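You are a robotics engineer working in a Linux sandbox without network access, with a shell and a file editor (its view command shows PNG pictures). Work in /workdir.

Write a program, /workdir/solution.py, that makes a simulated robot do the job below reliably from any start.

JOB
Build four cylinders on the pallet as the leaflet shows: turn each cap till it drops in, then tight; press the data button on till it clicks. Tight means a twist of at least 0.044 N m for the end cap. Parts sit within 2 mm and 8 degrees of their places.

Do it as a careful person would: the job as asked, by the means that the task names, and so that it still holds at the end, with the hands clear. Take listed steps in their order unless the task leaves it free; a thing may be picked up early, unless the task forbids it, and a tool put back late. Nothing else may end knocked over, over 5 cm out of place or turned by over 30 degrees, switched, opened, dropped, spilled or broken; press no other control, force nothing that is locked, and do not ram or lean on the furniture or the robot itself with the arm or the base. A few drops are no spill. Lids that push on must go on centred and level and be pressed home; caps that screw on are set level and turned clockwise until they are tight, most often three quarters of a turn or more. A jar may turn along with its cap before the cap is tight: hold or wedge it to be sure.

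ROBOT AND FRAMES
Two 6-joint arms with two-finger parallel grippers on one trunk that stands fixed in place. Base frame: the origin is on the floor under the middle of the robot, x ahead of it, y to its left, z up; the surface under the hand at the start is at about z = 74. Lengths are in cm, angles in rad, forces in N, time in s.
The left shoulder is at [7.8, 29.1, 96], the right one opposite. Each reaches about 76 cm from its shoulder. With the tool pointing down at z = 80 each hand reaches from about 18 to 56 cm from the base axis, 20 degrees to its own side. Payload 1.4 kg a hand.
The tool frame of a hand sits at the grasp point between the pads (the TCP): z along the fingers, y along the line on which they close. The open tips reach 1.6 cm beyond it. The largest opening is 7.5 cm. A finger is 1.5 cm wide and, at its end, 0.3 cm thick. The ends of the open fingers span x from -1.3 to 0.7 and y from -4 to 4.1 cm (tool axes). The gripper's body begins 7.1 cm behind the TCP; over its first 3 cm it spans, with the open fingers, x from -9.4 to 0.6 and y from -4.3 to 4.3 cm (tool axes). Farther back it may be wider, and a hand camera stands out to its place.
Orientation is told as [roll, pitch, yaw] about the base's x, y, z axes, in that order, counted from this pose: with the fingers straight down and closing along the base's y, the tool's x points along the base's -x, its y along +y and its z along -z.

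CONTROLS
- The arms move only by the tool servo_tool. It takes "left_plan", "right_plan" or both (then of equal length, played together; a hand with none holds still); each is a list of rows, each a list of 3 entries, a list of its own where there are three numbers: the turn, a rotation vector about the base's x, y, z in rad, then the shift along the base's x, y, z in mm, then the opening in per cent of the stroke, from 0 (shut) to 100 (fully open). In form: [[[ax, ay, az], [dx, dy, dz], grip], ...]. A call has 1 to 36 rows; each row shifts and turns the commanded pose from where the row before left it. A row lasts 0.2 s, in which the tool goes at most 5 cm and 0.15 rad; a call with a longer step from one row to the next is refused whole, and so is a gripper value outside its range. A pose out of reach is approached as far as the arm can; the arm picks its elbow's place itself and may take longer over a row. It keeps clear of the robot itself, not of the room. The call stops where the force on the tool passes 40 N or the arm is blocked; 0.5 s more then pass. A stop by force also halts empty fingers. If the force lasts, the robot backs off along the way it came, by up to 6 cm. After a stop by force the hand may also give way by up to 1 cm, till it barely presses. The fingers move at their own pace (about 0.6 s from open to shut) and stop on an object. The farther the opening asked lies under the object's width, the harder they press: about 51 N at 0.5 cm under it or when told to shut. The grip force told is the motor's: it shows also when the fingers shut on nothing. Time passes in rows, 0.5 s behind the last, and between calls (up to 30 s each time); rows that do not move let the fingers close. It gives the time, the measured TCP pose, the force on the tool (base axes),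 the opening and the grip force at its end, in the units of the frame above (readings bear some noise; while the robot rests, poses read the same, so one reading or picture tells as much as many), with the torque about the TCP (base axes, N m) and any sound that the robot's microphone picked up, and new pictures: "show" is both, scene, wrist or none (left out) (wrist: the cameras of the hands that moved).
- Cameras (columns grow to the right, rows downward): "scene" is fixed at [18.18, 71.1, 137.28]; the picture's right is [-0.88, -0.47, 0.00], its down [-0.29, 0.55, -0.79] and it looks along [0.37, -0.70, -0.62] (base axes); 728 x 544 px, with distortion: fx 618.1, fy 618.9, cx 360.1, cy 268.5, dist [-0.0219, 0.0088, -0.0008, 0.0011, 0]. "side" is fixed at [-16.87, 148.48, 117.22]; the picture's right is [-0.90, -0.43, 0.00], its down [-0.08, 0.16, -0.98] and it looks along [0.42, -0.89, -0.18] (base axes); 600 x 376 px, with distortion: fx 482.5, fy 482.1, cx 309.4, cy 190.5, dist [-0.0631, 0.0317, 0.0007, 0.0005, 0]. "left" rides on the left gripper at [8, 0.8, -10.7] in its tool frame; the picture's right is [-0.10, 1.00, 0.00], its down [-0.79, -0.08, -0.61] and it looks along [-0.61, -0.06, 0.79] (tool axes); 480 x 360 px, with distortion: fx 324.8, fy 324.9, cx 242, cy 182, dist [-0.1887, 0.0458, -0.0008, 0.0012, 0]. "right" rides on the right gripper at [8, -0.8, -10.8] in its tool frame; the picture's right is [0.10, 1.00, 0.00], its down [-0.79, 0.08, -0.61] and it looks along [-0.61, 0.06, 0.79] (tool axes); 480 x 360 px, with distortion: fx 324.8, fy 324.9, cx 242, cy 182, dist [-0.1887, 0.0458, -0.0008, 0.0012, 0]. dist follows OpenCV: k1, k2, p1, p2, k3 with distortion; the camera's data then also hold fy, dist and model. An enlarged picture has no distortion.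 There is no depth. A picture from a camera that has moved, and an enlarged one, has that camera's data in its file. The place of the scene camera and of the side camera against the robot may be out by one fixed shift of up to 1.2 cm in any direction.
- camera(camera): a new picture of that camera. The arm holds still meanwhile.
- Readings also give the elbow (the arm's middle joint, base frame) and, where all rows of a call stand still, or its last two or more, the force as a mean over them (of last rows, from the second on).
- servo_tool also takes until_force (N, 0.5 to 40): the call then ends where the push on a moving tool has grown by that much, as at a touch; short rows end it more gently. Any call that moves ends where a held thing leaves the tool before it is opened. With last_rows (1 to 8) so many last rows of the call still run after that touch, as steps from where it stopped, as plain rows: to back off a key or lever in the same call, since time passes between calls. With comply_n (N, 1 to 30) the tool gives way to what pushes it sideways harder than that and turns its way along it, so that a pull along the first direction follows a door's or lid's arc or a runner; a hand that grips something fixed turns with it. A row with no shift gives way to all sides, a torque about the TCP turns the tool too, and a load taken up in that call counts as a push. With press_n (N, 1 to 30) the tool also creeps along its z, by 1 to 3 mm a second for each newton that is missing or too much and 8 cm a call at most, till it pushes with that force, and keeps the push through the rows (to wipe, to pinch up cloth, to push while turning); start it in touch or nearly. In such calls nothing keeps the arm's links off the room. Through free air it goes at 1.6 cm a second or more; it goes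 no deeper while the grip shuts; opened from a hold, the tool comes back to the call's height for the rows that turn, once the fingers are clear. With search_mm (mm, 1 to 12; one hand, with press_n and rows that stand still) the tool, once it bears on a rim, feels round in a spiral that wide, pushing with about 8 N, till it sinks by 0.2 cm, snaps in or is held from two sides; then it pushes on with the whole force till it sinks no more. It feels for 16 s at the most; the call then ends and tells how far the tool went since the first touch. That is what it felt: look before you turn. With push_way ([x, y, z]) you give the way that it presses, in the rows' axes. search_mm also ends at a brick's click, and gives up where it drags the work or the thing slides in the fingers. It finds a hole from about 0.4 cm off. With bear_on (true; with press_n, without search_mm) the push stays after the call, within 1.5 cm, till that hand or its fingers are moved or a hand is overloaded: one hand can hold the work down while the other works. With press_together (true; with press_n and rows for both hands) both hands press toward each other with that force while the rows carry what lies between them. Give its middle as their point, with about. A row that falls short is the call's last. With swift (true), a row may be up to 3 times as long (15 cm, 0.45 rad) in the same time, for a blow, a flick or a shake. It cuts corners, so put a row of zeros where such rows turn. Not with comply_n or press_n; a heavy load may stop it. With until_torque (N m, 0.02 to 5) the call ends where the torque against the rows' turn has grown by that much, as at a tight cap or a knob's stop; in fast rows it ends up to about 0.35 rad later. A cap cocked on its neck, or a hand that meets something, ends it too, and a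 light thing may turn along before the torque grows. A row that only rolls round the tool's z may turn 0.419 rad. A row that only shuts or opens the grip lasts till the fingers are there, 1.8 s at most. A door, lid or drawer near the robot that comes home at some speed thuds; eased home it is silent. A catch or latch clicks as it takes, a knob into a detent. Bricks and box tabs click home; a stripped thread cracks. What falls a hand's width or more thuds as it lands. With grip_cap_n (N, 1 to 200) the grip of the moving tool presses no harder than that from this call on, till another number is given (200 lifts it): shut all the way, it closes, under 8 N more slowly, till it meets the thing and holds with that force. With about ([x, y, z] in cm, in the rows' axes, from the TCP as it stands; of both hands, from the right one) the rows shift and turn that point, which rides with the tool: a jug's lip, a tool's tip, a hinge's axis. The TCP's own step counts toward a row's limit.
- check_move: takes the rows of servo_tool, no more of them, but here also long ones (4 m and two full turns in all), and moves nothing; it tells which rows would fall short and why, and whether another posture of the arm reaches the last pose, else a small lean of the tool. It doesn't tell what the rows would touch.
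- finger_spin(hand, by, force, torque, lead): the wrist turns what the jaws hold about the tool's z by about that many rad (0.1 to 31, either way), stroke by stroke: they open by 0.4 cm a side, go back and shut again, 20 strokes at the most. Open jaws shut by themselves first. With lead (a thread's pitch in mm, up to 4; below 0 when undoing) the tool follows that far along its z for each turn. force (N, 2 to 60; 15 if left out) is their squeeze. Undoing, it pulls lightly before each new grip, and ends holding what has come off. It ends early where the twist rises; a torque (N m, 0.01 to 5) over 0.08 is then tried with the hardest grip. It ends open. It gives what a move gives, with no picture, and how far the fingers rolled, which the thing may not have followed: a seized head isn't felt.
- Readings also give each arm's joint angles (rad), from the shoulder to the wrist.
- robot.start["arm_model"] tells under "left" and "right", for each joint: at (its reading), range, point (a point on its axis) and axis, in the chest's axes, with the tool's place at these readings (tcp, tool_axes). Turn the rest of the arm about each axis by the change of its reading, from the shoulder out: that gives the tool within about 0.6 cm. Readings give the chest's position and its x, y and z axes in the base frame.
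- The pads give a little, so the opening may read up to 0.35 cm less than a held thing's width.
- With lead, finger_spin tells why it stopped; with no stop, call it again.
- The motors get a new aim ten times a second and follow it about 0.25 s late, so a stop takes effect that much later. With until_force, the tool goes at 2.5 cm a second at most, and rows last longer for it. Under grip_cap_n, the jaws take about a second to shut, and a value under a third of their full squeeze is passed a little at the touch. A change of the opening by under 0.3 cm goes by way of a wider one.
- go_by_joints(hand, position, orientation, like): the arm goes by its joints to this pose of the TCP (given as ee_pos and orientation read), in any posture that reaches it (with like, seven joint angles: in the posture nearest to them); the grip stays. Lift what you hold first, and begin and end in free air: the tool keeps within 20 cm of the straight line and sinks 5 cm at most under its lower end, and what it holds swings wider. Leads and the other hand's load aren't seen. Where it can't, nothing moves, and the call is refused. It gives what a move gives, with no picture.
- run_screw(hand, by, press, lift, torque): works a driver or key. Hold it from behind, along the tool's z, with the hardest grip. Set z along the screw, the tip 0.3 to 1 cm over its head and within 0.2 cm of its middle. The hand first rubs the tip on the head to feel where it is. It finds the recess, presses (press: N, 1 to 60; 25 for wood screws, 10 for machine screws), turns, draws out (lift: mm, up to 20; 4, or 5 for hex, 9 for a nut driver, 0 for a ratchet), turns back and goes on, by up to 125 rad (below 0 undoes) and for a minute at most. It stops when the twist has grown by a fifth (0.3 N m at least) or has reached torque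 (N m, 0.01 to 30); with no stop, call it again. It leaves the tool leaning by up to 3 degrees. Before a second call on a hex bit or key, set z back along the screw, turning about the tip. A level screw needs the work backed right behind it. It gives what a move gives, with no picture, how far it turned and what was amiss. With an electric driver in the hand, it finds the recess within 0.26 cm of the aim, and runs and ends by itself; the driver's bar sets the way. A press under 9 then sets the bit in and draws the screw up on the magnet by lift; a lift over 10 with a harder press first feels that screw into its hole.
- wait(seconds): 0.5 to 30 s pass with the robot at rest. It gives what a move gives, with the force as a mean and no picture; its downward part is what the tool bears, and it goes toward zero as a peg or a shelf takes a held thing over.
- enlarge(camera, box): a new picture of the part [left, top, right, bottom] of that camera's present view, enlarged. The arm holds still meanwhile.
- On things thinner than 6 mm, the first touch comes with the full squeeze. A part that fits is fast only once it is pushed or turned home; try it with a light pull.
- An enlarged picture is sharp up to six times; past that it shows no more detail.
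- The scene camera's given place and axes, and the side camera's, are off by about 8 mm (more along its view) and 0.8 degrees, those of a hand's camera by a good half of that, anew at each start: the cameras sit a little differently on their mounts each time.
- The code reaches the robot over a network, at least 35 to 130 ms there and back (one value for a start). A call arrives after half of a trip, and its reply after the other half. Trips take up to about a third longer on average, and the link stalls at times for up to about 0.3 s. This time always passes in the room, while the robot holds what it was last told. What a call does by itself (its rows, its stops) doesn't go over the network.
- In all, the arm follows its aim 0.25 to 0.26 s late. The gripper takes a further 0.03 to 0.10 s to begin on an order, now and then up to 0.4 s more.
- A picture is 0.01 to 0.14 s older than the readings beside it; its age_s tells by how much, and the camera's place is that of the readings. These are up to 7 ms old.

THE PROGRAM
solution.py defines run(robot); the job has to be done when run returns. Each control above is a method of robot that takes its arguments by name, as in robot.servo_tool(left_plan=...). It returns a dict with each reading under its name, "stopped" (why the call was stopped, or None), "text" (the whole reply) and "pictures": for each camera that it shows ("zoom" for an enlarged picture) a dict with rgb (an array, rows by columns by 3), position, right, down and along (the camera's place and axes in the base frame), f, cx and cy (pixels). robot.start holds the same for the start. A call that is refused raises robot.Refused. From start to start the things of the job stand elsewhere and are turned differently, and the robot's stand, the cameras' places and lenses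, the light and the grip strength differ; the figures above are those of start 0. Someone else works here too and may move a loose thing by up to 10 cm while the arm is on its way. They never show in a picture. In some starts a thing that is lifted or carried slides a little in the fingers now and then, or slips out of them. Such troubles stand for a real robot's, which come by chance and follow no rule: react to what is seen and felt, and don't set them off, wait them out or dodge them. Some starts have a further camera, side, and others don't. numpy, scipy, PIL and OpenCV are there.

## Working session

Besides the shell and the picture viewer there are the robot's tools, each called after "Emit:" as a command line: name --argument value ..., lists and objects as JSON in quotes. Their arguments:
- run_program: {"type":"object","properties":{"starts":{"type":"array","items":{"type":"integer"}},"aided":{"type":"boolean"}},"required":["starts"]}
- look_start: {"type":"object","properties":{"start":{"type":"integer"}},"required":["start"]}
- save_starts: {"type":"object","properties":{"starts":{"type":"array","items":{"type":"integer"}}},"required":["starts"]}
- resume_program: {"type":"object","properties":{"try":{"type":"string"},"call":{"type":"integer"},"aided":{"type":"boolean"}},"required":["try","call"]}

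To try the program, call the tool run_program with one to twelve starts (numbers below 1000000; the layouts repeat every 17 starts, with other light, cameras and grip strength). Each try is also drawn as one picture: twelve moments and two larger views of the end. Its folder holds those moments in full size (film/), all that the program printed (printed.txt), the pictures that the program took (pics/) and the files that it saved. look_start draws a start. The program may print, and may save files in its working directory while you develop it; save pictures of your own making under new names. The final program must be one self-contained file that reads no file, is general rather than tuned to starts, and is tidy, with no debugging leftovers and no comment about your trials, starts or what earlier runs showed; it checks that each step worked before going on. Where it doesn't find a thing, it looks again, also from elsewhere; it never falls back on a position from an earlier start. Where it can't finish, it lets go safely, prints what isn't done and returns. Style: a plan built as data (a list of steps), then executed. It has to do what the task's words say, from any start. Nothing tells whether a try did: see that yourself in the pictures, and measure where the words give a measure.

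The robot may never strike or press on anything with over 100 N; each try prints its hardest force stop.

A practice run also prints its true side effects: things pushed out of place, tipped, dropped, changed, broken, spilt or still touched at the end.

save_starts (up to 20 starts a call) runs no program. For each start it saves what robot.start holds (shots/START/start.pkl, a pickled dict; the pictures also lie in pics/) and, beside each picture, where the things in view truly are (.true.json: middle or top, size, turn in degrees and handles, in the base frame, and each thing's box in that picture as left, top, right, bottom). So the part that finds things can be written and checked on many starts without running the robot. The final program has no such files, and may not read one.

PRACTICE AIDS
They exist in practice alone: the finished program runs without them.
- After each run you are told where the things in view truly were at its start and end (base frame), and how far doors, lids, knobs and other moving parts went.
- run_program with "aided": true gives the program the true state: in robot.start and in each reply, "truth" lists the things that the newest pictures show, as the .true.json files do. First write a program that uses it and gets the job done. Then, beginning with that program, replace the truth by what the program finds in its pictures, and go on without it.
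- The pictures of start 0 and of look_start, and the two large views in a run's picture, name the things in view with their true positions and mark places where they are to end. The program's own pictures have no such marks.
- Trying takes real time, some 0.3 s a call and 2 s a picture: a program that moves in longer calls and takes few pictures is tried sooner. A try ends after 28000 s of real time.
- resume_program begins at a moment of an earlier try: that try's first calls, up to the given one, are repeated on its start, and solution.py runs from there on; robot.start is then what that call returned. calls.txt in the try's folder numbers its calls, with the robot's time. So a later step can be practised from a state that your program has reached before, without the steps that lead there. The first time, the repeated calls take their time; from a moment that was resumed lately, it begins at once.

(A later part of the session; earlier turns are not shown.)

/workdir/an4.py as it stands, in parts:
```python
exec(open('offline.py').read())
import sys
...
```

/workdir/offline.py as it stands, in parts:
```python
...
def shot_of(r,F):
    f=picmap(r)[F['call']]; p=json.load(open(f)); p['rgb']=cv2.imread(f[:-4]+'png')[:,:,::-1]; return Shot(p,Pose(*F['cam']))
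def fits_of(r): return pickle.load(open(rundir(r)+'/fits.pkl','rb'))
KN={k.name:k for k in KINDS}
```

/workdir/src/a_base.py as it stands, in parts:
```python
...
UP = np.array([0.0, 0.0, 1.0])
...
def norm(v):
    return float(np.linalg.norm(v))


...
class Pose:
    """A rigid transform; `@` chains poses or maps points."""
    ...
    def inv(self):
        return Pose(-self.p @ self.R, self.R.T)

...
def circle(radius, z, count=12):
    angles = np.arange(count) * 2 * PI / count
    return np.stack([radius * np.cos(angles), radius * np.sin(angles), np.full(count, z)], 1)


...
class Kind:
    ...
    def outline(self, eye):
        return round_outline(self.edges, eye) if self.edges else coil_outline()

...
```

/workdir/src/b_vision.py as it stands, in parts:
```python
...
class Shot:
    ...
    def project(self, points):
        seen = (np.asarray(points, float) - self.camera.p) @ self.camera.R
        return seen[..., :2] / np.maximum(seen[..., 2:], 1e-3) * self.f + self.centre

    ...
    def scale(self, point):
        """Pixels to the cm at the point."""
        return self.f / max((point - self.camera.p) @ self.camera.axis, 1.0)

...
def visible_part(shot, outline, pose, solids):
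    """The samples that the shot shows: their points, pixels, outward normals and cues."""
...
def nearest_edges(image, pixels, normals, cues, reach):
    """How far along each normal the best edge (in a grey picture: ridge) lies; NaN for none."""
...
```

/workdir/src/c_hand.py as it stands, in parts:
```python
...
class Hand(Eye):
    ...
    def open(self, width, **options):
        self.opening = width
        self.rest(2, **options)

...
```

```bash
cd /workdir && for s in 1 13; do awk '/STEP 15/{f=1} f' runs/033_start$s/log.txt | grep -E 'hover|peck|inspect|pressed|grip |turned' | cut -c1-170 | head -14; echo; done;  awk '/STEP 15/{f=1} f' runs/033_start5/log.txt | grep -E 'peck' | cut -c1-130;  awk '/STEP 15/{f=1} f' runs/033_start7/log.txt | grep -E 'peck|turned|inspect' | cut -c1-220
```

```text
[754 761s] grip [0.21,-0.01,1.46] [-0.39,0.0,-0.92] 3.84
[756 765s] grip [0.22,-0.01,1.43] [-0.39,0.0,-0.92] 3.84
[771 788s] grip [0.2,-0.0,1.26] [-0.2,0.01,-0.98] 3.89
[775 792s] grip [0.09,0.0,1.77] [-0.29,-0.0,-0.96] 3.89
[778 797s] grip [0.08,-0.02,1.73] [-0.27,0.01,-0.96] 3.89
[778 797s] hover end cap [0.33,0.41,0.37] [-1.27,0.35] [0.0,0.0,0.0]
[781 801s] grip [0.05,-0.01,1.79] [-0.28,0.0,-0.96] 3.89
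[781 801s] hover end cap [0.06,0.01,0.46] [-0.03,-0.51] [0.0,0.0,0.0]
[784 803s] grip [0.02,-0.02,1.85] [-0.28,0.02,-0.96] 3.89
[784 803s] peck end cap [0.16,-0.02,-0.4] [-0.33,0.18] barrel z78.7 y-14 t0 cap z80.5 y-171 t5
[788 807s] inspect end cap [-0.23,-0.09,0.57] [0.53,-0.07] 0.78 100 barrel z78.7 y-14 t0 cap z80.4 y-171 t0
[792 809s] inspect end cap [-0.2,-0.05,0.56] [0.56,0.31] 0.96 99 barrel z78.7 y-14 t0 cap z80.4 y-171 t0
[795 812s] inspect end cap [-0.2,-0.05,0.55] [0.76,-0.01] 0.91 94 barrel z78.7 y-14 t0 cap z80.4 y-171 t0
[796 814s] pressed 5.0 [-0.17,0.07,-0.1] [-5.1, 3.6, 5.9] 

[774 779s] grip [0.28,-0.0,1.38] [-0.29,0.0,-0.96] 3.87
[778 784s] grip [0.29,-0.02,1.38] [-0.29,0.01,-0.96] 3.87
[781 789s] grip [0.29,-0.0,1.37] [-0.29,0.0,-0.96] 3.87
[781 789s] hover end cap [0.3,0.4,0.45] [-0.17,-0.17] [0.0,0.0,0.0]
[784 793s] grip [0.3,-0.0,1.37] [-0.29,-0.0,-0.96] 3.87
[784 793s] hover end cap [0.04,0.04,0.46] [0.19,-0.13] [0.0,0.0,0.0]
[787 795s] grip [0.08,-0.02,2.11] [-0.38,-0.01,-0.92] 3.87
[787 795s] peck end cap [0.51,0.11,-0.61] [5.09,1.25] barrel z78.7 y-115 t0 cap z80.4 y-31 t0
[791 799s] inspect end cap [0.06,-0.06,0.5] [-6.43,1.3] 0.68 99 barrel z78.7 y-115 t0 cap z80.4 y-31 t7
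[795 801s] inspect end cap [0.1,-0.05,0.51] [-6.74,1.39] 0.98 99 barrel z78.7 y-115 t0 cap z80.4 y-31 t7
[798 804s] inspect end cap [0.05,-0.09,0.61] [-6.85,1.36] 0.91 94 barrel z78.7 y-115 t0 cap z80.4 y-31 t7
[799 807s] pressed 5.0 [-0.04,0.09,0.04] [-5.1, 2.1, 4.6] 
[802 809s] inspect end cap [0.01,-0.04,0.49] [-6.08,1.74] 0.94 96 barrel z78.7 y-115 t0 cap z80.4 y-32 t6
[811 820s] inspect end cap [0.0,-0.04,0.51] [-6.09,1.74] 0.97 98 barrel z78.7 y-115 t0 cap z80.4 y-32 t6

[631 594s] peck end cap [0.12,-0.06,-0.02] [0.05,-0.04] barrel z78.8 y-171 t0 cap z80.4 y-177 t0
[643 603s] peck end cap [0.21,0.05,-0.09] [-0.74,-0.96] barrel z78.8 y-171 t1 cap z80.4 y153 t1
[655 613s] peck end cap [0.07,0.01,0.18] [-1.38,0.15] barrel z78.8 y-170 t1 cap z80.4 y124 t1
[673 627s] peck end cap [-0.06,0.03,0.05] [0.22,0.01] barrel z78.8 y-170 t0 cap z80.4 y94 t1
[688 638s] peck end cap [0.05,-0.01,-0.05] [-0.2,-0.34] barrel z78.8 y-171 t2 cap z80.4 y109 t0
[703 650s] peck end cap [0.15,-0.02,-0.01] [-0.31,-0.44] barrel z78.8 y-171 t1 cap z80.4 y138 t1
[724 665s] peck end cap [-0.05,0.01,0.01] [0.09,-0.01] barrel z78.7 y-172 t0 cap z80.4 y168 t0
[736 674s] peck end cap [-0.03,-0.24,0.04] [-0.19,0.32] barrel z78.7 y-172 t0 cap z80.4 y-177 t1
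[763 694s] peck end cap [-0.01,0.13,-0.08] [-0.01,-0.6] barrel z78.8 y-171 t1 cap z80.4 y153 t1
[775 704s] peck end cap [0.13,0.11,0.07] [0.31,0.56] barrel z78.8 y-172 t1 cap z80.4 y123 t1
[790 717s] peck end cap [0.04,-0.04,0.08] [0.22,-0.16] barrel z78.7 y-171 t0 cap z80.4 y94 t1
[826 762s] peck end cap [0.03,-0.08,-0.02] [0.21,-0.06] barrel z78.7 y-171 t0 cap z80.4 y-90 t0
[847 778s] peck end cap [0.12,-0.03,-0.02] [-0.4,-0.79] barrel z78.8 y-171 t1 cap z80.4 y-119 t1
[865 794s] peck end cap [0.04,0.14,0.19] [-0.77,-0.55] barrel z78.8 y-171 t2 cap z80.4 y-149 t1
[877 805s] peck end cap [0.07,0.03,0.1] [1.37,0.09] barrel z78.8 y-171 t2 cap z80.5 y-178 t2
[889 814s] peck end cap [0.14,0.06,0.05] [0.55,0.62] barrel z78.8 y-171 t2 cap z80.4 y-164 t1
[904 826s] peck end cap [0.17,0.09,-0.01] [0.54,-0.16] barrel z78.8 y-171 t1 cap z80.4 y-134 t1
[919 838s] peck end cap [0.12,-0.06,0.05] [-0.04,-0.67] barrel z78.8 y-171 t1 cap z80.4 y-104 t1
[931 846s] peck end cap [0.03,-0.22,0.04] [0.05,0.09] barrel z78.7 y-171 t0 cap z80.4 y-89 t0
[946 858s] peck end cap [0.09,-0.02,0.06] [-0.22,-0.56] barrel z78.8 y-171 t1 cap z80.4 y-119 t1
[967 874s] peck end cap [0.06,-0.12,0.06] [-0.08,-0.24] barrel z78.7 y-170 t0 cap z80.4 y-149 t1
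[982 887s] peck end cap [0.14,0.03,0.09] [-0.21,-0.22] barrel z78.8 y-170 t1 cap z80.4 y-178 t1
[1019 931s] peck end cap [-0.06,-0.12,0.07] [-0.25,-0.35] barrel z78.7 y-170 t0 cap z80.4 y-178 t0
[1037 944s] peck end cap [0.18,0.11,0.08] [0.22,-0.01] barrel z78.8 y-170 t1 cap z80.4 y153 t1
[1049 954s] peck end cap [0.0,0.01,0.12] [-0.25,-0.03] barrel z78.7 y-170 t0 cap z80.4 y123 t1
[1070 971s] peck end cap [0.29,-0.08,-0.57] [5.58,-1.02] barrel z78.7 y-170 t0 cap z80.4 y93 t1
[810 790s] peck end cap [0.37,0.03,0.16] [-0.4,0.1] barrel z78.8 y51 t0
[828 807s] peck end cap [0.4,-0.17,0.26] [-1.1,0.53] barrel z78.8 y51 t0
[843 821s] peck end cap [0.37,-0.16,0.2] [-1.03,0.84] barrel z78.8 y51 t1
[861 838s] peck end cap [0.33,-0.09,0.08] [-0.52,0.3] barrel z78.7 y52 t0
[873 848s] peck end cap [-0.0,-0.07,-0.1] [-0.66,0.05] barrel z78.7 y53 t0
[894 867s] peck end cap [0.62,-0.14,0.16] [-1.14,-0.01] barrel z78.8 y53 t1
[906 878s] peck end cap [0.52,-0.18,0.22] [-2.35,0.79] barrel z78.8 y53 t0
[924 893s] peck end cap [0.07,-0.14,0.17] [-0.12,0.18] barrel z78.8 y53 t1
[942 909s] peck end cap [0.41,-0.2,0.22] [-1.29,0.34] barrel z78.7 y53 t0
[954 921s] peck end cap [0.23,-0.01,0.18] [-1.04,1.18] barrel z78.8 y53 t1
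[975 940s] peck end cap [0.15,0.09,0.0] [-0.35,0.03] barrel z78.7 y54 t0
[1009 981s] peck end cap [0.01,0.07,-0.03] [-1.15,-0.75] barrel z78.7 y55 t1
[1027 996s] peck end cap [0.1,-0.05,0.01] [-0.15,0.56] barrel z78.7 y55 t1
[1045 1010s] peck end cap [0.01,-0.02,0.09] [-0.22,-0.0] barrel z78.7 y55 t0
[1057 1022s] peck end cap [0.03,-0.02,0.07] [-0.5,-0.32] barrel z78.7 y54 t0
[1069 1031s] peck end cap [0.07,0.02,0.1] [0.12,0.36] barrel z78.7 y54 t0
[1090 1050s] peck end cap [0.1,-0.06,0.07] [-0.29,0.13] barrel z78.7 y54 t0
[1105 1062s] peck end cap [-0.21,-0.03,-0.07] [0.1,-0.23] barrel z78.7 y54 t0
[1117 1072s] peck end cap [0.11,-0.01,0.03] [0.26,0.4] barrel z78.7 y55 t1
[1132 1084s] peck end cap [-0.09,-0.04,-0.26] [0.19,0.4] barrel z78.8 y55 t0
[1136 1087s] inspect end cap [-0.08,0.08,0.18] [-0.6,0.13] 0.91 99 barrel z78.7 y55 t0
[1140 1089s] inspect end cap [-0.09,0.01,0.24] [-0.3,-0.02] 0.98 99 barrel z78.7 y55 t0
[1143 1092s] inspect end cap [-0.1,0.05,0.21] [-0.32,0.16] 0.94 99 barrel z78.7 y55 t0
[1145 1098s] turned 57.08 [0.57,-0.51,0.12] [5.3, -2.0, 8.8] [-0.01, 0.07, 0.08] barrel z78.7 y54 t0 None
[1148 1100s] inspect end cap [-0.1,0.11,0.13] [-0.57,0.25] 0.97 98 barrel z78.7 y53 t0
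[1151 1107s] inspect end cap [-0.12,0.03,0.16] [-0.08,0.03] 0.94 98 barrel z78.7 y53 t0
[1153 1114s] turned 56.57 [0.73,-0.39,0.04] [-5.9, 0.5, 10.9] [-0.11, -0.04, 0.11] barrel z78.7 y50 t1 None
[1156 1116s] inspect end cap [-0.12,0.11,0.14] [-0.6,0.04] 0.99 99 barrel z78.7 y49 t0
[1159 1123s] inspect end cap [-0.06,0.05,0.13] [-0.16,-2.31] 0.95 99 barrel z78.7 y49 t0
[1161 1128s] turned 12.02 [0.03,0.05,0.35] [-0.4, -0.6, -0.3] [0.01, 0.01, -0.01] barrel z78.7 y45 t0 stopped in row 4 (left hand): the torque grew by the amount asked; the commanded pose is now the measured one
[1164 1130s] inspect end cap [-0.0,0.01,0.08] [-0.64,0.26] 0.99 98 barrel z78.7 y45 t0
[1196 1167s] peck end cap [0.33,0.12,-0.46] [3.7,-0.92] barrel z78.8 y45 t0 cap z80.4 y110 t1
[1200 1171s] inspect end cap [0.14,0.06,0.52] [-4.63,-1.18] 0.82 99 barrel z78.7 y45 t0 cap z80.3 y110 t6
[1204 1173s] inspect end cap [0.15,0.06,0.52] [-4.68,-1.01] 0.98 99 barrel z78.7 y45 t0 cap z80.3 y110 t6
[1207 1176s] inspect end cap [0.16,0.06,0.52] [-4.89,-1.01] 0.99 97 barrel z78.7 y45 t0 cap z80.3 y110 t6
[1211 1181s] inspect end cap [0.14,0.08,0.57] [-4.8,-0.88] 0.98 92 barrel z78.7 y45 t0 cap z80.3 y110 t6
[1220 1192s] inspect end cap [0.16,0.05,0.54] [-4.73,-1.0] 0.99 93 barrel z78.7 y45 t0 cap z80.3 y110 t6
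[1224 1197s] inspect end cap [0.16,0.05,0.51] [-4.85,-1.05] 0.97 92 barrel z78.7 y45 t0 cap z80.3 y110 t6
[1227 1200s] inspect end cap [0.16,0.06,0.53] [-4.63,-1.06] 0.97 99 barrel z78.7 y45 t0 cap z80.3 y110 t6
[1231 1205s] inspect end cap [0.15,0.04,0.48] [-4.69,-0.94] 0.98 91 barrel z78.7 y45 t0 cap z80.3 y110 t6
[1240 1216s] inspect end cap [0.15,0.05,0.54] [-4.59,-1.03] 0.99 96 barrel z78.7 y45 t0 cap z80.3 y110 t6
[1244 1219s] inspect end cap [0.15,0.05,0.51] [-4.82,-1.08] 0.98 92 barrel z78.7 y45 t0 cap z80.3 y110 t6
[1247 1222s] inspect end cap [0.16,0.05,0.53] [-4.82,-1.11] 0.98 97 barrel z78.7 y45 t0 cap z80.3 y110 t6
[1251 1226s] inspect end cap [0.16,0.06,0.52] [-4.78,-1.09] 0.98 87 barrel z78.7 y45 t0 cap z80.3 y110 t6
```

```bash
cd /workdir && cat > an5.py <<'E'
exec(open('offline.py').read())
import sys
ims=[]
for a in sys.argv[1:]:
    r,c=a.split(':'); c=int(c); F=fits_of(r)
    f=max([x for x in F if x['call']==c and x['kind']=='end cap'],key=lambda x:x['q']); kind=KN[f['kind']]
    s=shot_of(r,f); S=Pose(*f['pose']); px=s.project(S@(UP*.3)); k=125/s.scale(S.p)
    im=cv2.resize(255*(s.rgb/255)**.7,None,fx=k,fy=k,interpolation=cv2.INTER_CUBIC).clip(0,255).astype(np.uint8)[:,:,::-1].copy()
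    x,y=(px*k).astype(int); im=cv2.copyMakeBorder(im,400,400,400,400,0)[y+400-260:y+400+160,x+400-300:x+400+300][::-1,::-1].copy()
    e=S.inv()@s.camera.p
    cv2.putText(im,f"{a[4:]} el{np.degrees(np.arctan2(e[2],norm(e[:2]))):.0f}",(5,25),0,.8,(0,255,255),2); ims.append(im)
ims+=[ims[0]*0]*(-len(ims)%3)
cv2.imwrite('m.png',np.vstack([np.hstack(ims[i:i+3]) for i in range(0,len(ims),3)]))
E
grep -E 'fit [0-9]+ end cap' runs/033_start1/log.txt | awk '/^\[7[4-7]/' | cut -c1-60 | head -8; python3 an5.py 033_start1:750 033_start1:754 033_start1:781 033_start13:774 033_start13:784 033_start13:787 033_start13:795 033_start5:688 033_start7:1132
```

```text
[748 755s]   fit 748 end cap [41.81,-29.96,73.87] moved [0.2
[750 756s]   fit 750 end cap [41.77,-29.69,74.04] moved [-0.
[754 761s]   fit 754 end cap [41.41,-29.76,76.27] moved [0.0
[756 765s]   fit 756 end cap [33.87,-11.46,79.4] moved [-0.0
[761 771s]   fit 761 end cap [34.29,-10.38,74.03] moved [0.0
[764 781s]   fit 764 end cap [32.88,-12.52,74.29] moved [-0.
[766 782s]   fit 766 end cap [32.62,-12.53,74.04] moved [-0.
[771 788s]   fit 771 end cap [32.43,-12.19,75.99] moved [-0.
```

View /workdir/m.png

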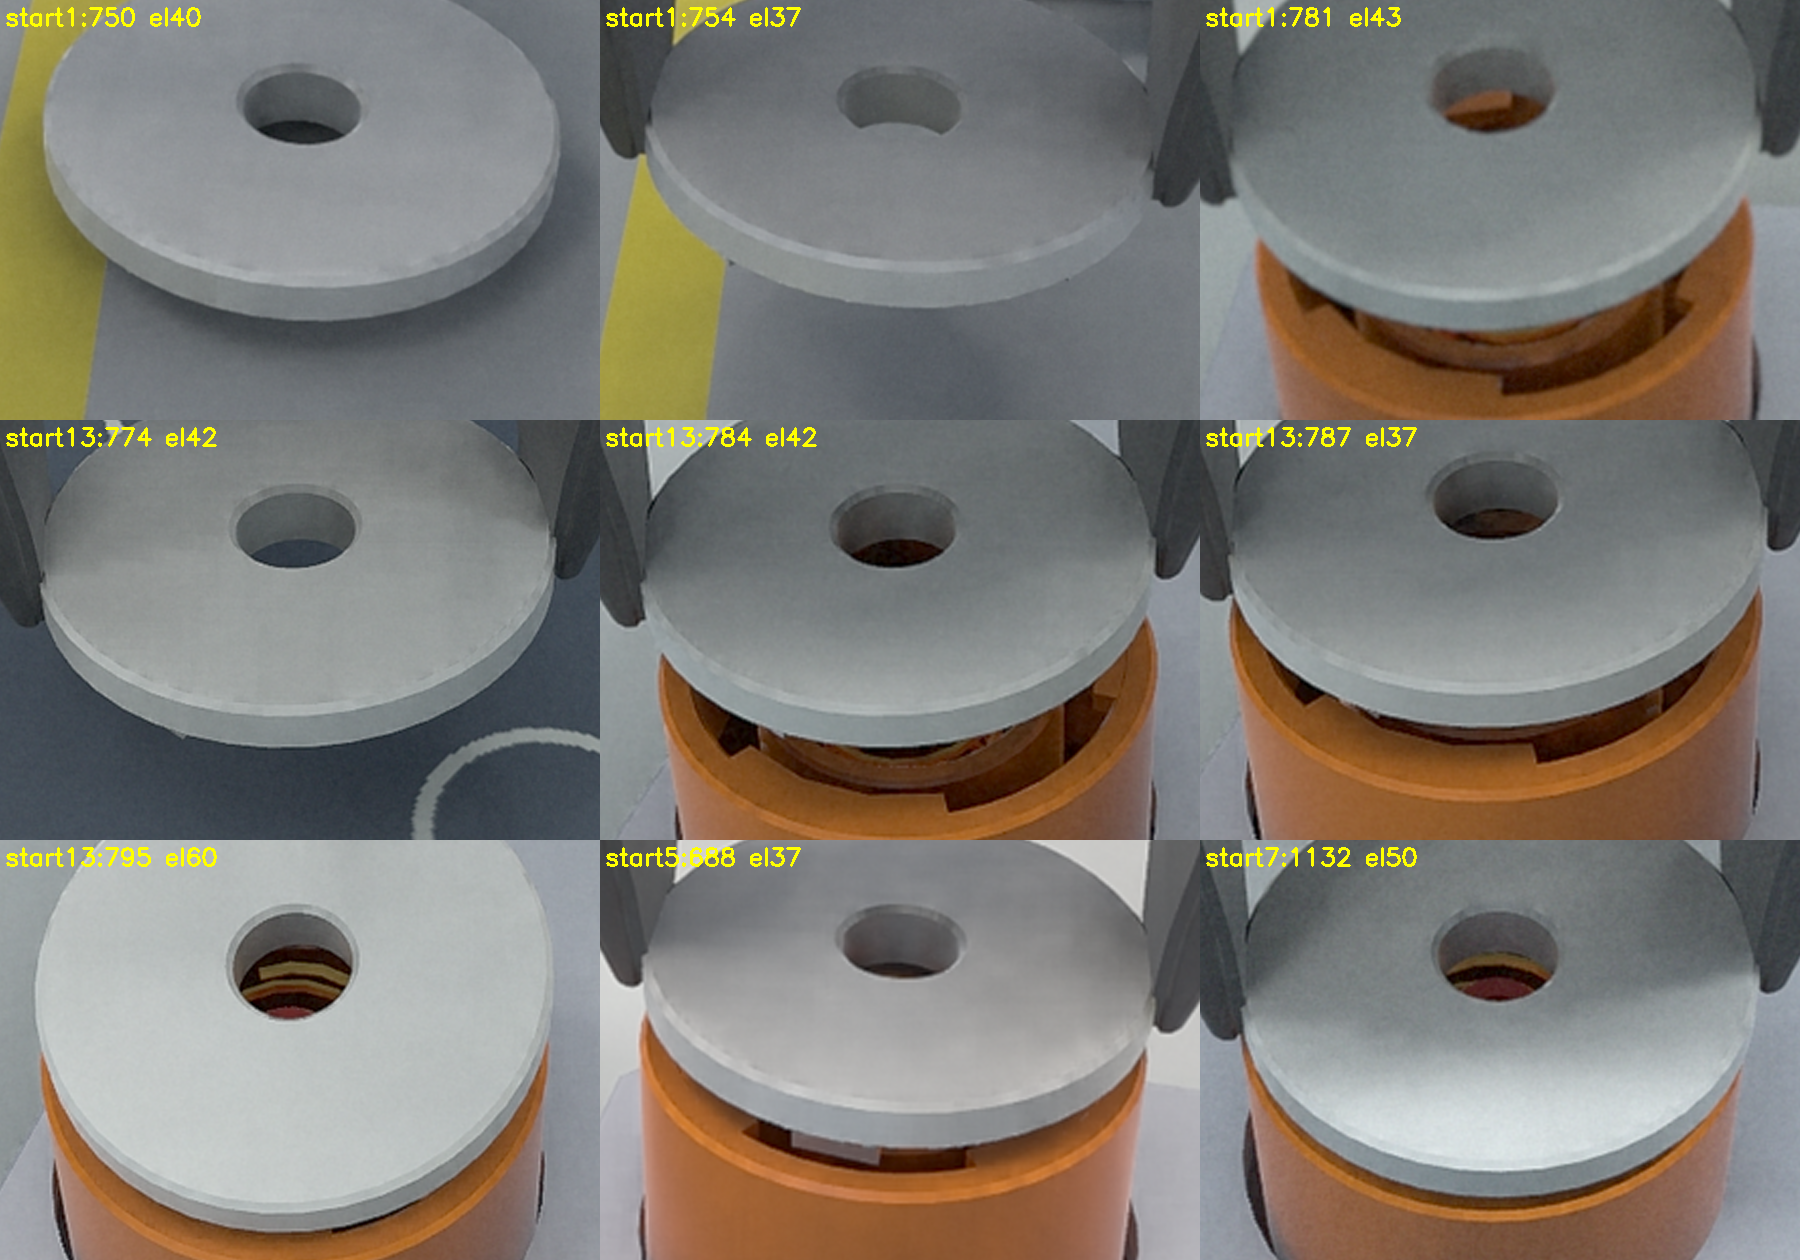

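```bash
cd /workdir && grep -E 'fit (784|787) end' runs/033_start13/log.txt | cut -c1-130; grep -E 'fit (775|784) end' runs/033_start1/log.txt | cut -c1-130; cat > an6.py <<'E'
exec(open('offline.py').read())
import sys
ims=[]
for a in sys.argv[1:]:
    r,c,i=a.split(':'); c=int(c); F=fits_of(r)
    f=[x for x in F if x['call']==c and x['kind']=='end cap'][int(i)]; kind=KN[f['kind']]
    s=shot_of(r,f); S=Pose(*f['pose']); px=s.project(S@(UP*.5)); k=125/s.scale(S.p)
    im=cv2.resize(s.rgb,None,fx=k,fy=k,interpolation=cv2.INTER_CUBIC).clip(0,255).astype(np.uint8)[:,:,::-1].copy()
    pts,p2,n,cu=visible_part(s,kind.outline(S.inv()@s.camera.p),S,f['solids']); d=nearest_edges(s.rgb,p2,n,cu,2.5)
    for q,e in zip(p2,d): cv2.circle(im,tuple(int(v) for v in (q*k+(k-1)/2).round()),2,(255,255,0) if abs(e)<1.1 else (255,0,255),-1)
    x,y=(px*k).astype(int); im=cv2.copyMakeBorder(im,400,400,400,400,0)[y+400-240:y+400+240,x+400-300:x+400+300][::-1,::-1].copy()
    cv2.putText(im,f"{a[4:]} q{f['q']:.2f}",(5,25),0,.8,(0,255,255),2); ims.append(im)
ims+=[ims[0]*0]*(-len(ims)%3)
cv2.imwrite('m.png',np.vstack([np.hstack(ims[i:i+3]) for i in range(0,len(ims),3)]))
E
python3 an6.py 033_start13:784:0 033_start13:787:0 033_start13:787:1 033_start1:771:0 033_start1:775:0 033_start1:784:0
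```

```text
[784 793s]   fit 784 end cap [47.46,10.5,80.4] moved [-0.01,0.0,0.0] tilt [0.2,-0.1] q 0.71 91
[787 795s]   fit 787 end cap [47.58,10.42,79.74] moved [0.0,-0.01,-0.28] tilt [-0.6,0.2] q 0.4 93
[787 795s]   fit 787 end cap [47.59,10.42,79.73] moved [0.01,-0.01,-0.29] tilt [-0.5,0.2] q 0.41 93
[787 795s]   fit 787 end cap [47.95,10.55,79.39] moved [0.42,0.13,-0.7] tilt [5.1,1.3] q 0.5 90
[787 795s]   fit 787 end cap [47.68,10.42,80.13] moved [0.04,-0.04,0.15] tilt [-11.0,0.5] q 0.39 90
[787 795s]   fit 787 end cap [47.32,10.45,79.24] moved [-0.17,0.05,-0.91] tilt [13.7,4.4] q 0.42 77
[787 795s]   fit 787 end cap [47.73,10.48,80.15] moved [0.02,0.0,0.21] tilt [-12.6,-3.7] q 0.4 90
[787 795s]   fit 787 end cap [47.59,10.47,78.96] moved [0.14,0.08,-1.26] tilt [20.9,5.0] q 0.42 43
[787 795s]   fit 787 end cap [47.79,10.54,80.27] moved [0.0,0.03,0.36] tilt [-20.7,-9.1] q 0.37 89
[775 792s]   fit 775 end cap [41.94,8.23,83.2] moved [-0.0,-0.02,-0.26] tilt [-2.3,-1.7] q 0.21 90
[775 792s]   fit 775 end cap [42.0,8.28,83.11] moved [0.05,0.03,-0.35] tilt [-1.6,-2.8] q 0.24 89
[775 792s]   fit 775 end cap [42.11,8.32,82.98] moved [0.2,0.08,-0.51] tilt [4.5,-1.7] q 0.47 90
[775 792s]   fit 775 end cap [41.85,8.15,83.82] moved [-0.14,-0.11,0.4] tilt [-6.0,-1.6] q 0.46 91
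[775 792s]   fit 775 end cap [41.84,8.11,82.76] moved [-0.04,-0.12,-0.78] tilt [15.3,2.8] q 0.26 95
[775 792s]   fit 775 end cap [42.18,8.27,83.89] moved [0.15,-0.01,0.5] tilt [-14.9,-7.8] q 0.33 89
[775 792s]   fit 775 end cap [42.38,8.28,84.37] moved [0.52,0.06,0.78] tilt [23.6,4.9] q 0.24 89
[775 792s]   fit 775 end cap [42.3,8.35,83.32] moved [0.22,0.06,-0.05] tilt [-22.3,-7.8] q 0.28 87
[784 803s]   fit 784 end cap [41.98,6.78,79.66] moved [0.03,-0.01,-0.02] tilt [-0.3,-0.0] q 0.47 90
[784 803s]   fit 784 end cap [42.01,6.78,79.63] moved [0.06,-0.01,-0.05] tilt [-0.3,0.2] q 0.52 90
[784 803s]   fit 784 end cap [41.86,6.84,79.47] moved [0.02,0.08,-0.22] tilt [6.3,0.3] q 0.33 91
[784 803s]   fit 784 end cap [42.07,6.82,79.62] moved [0.01,-0.0,-0.07] tilt [-7.5,-1.3] q 0.3 89
[784 803s]   fit 784 end cap [41.65,6.78,79.22] moved [-0.09,0.04,-0.49] tilt [16.2,1.3] q 0.31 72
[784 803s]   fit 784 end cap [41.81,6.76,80.33] moved [-0.36,-0.08,0.61] tilt [-16.6,-4.9] q 0.43 88
[784 803s]   fit 784 end cap [41.67,6.65,79.74] moved [0.03,-0.06,-0.02] tilt [23.1,6.1] q 0.29 79
[784 803s]   fit 784 end cap [41.84,6.76,80.35] moved [-0.43,-0.11,0.59] tilt [-18.6,-4.4] q 0.38 88
```

View /workdir/m.png

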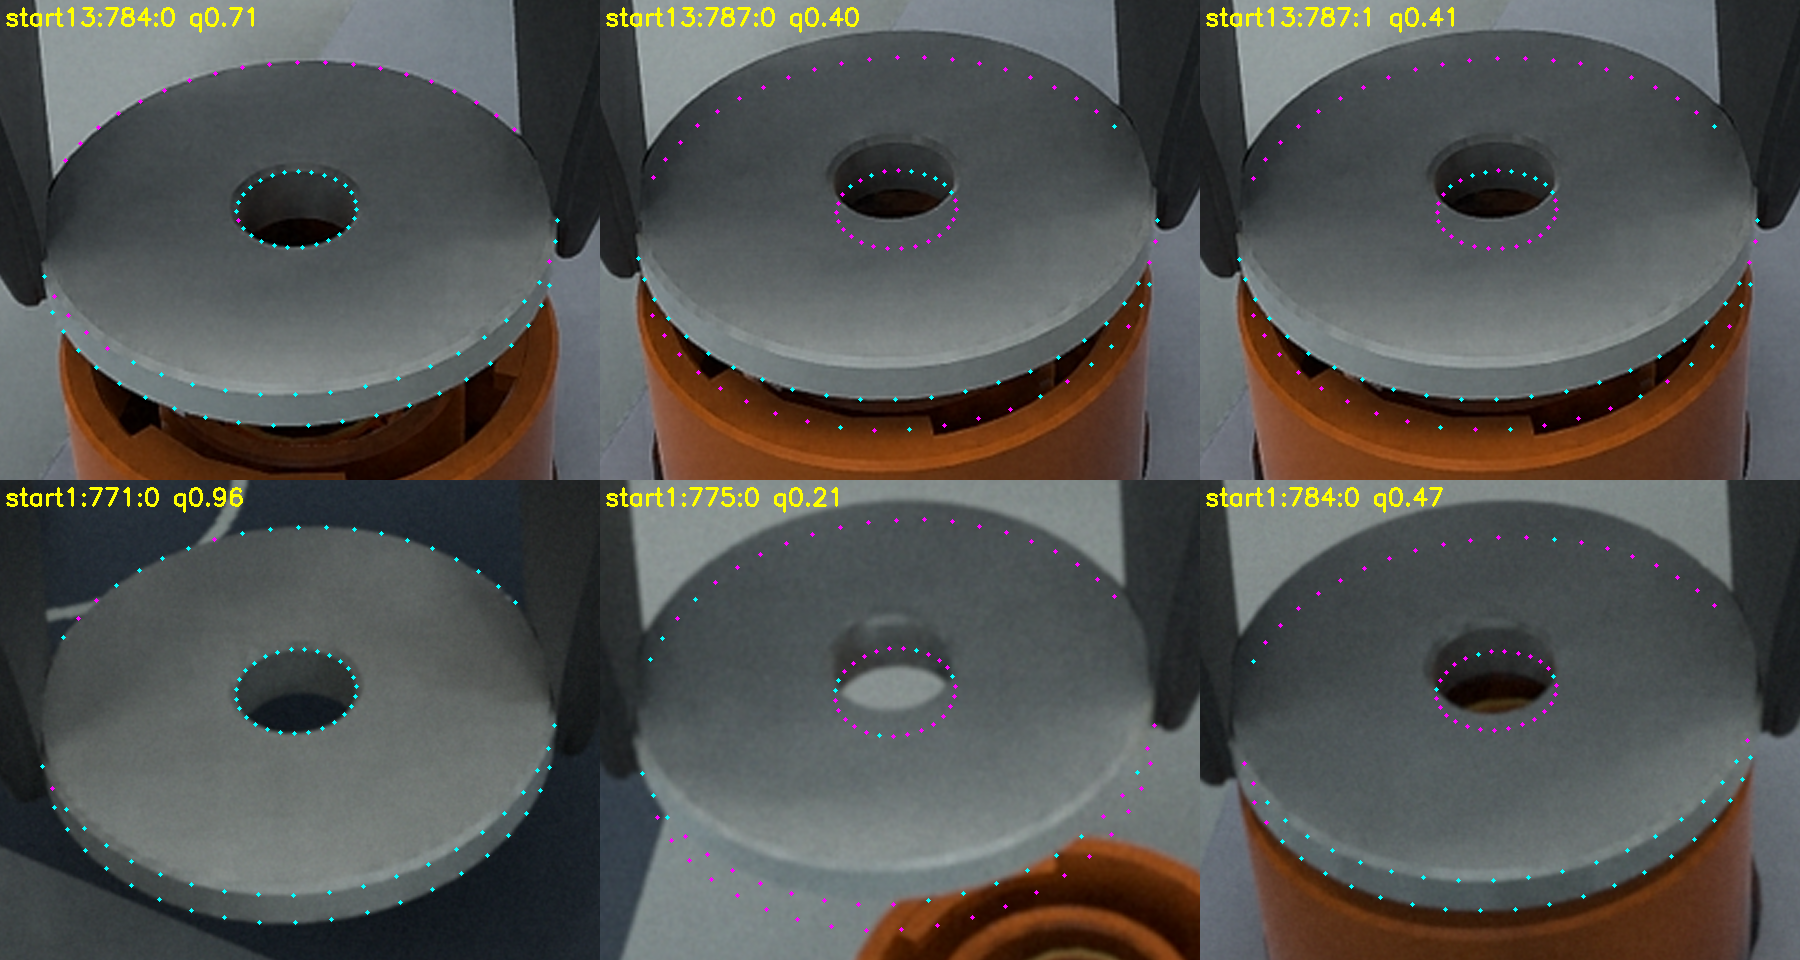

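```bash
cd /workdir; ls; wc -l src/*.py
```

```text
an1.py
an2.py
an3.py
an4.py
an5.py
an6.py
build.py
cal.py
cal1.py
cal2.pkl
cal2.py
cal3.py
dev.py
e1.py
e2.py
e3.py
e4.py
e5.py
ed.py
explib.py
fit0.py
geo1.py
geo2.py
geo3.py
geo4.py
kin.py
m.png
mont.py
offline.py
pics
runs
shots
showlog.py
sm.py
solution.py
src
src_031
st.py
start0
t1.py
t10.py
t2.py
t3.py
t4.py
t5.py
t6.py
t7.py
t8.py
t9.py
top.py
top2.py
view
vis0.py
x.py
x1.py
x2.py
x3.py
x4.py
x5.py
xlib.py
y1.py
  322 src/a_base.py
  430 src/b_vision.py
  309 src/c_hand.py
  123 src/d_route.py
  411 src/e_job.py
 1595 total
```

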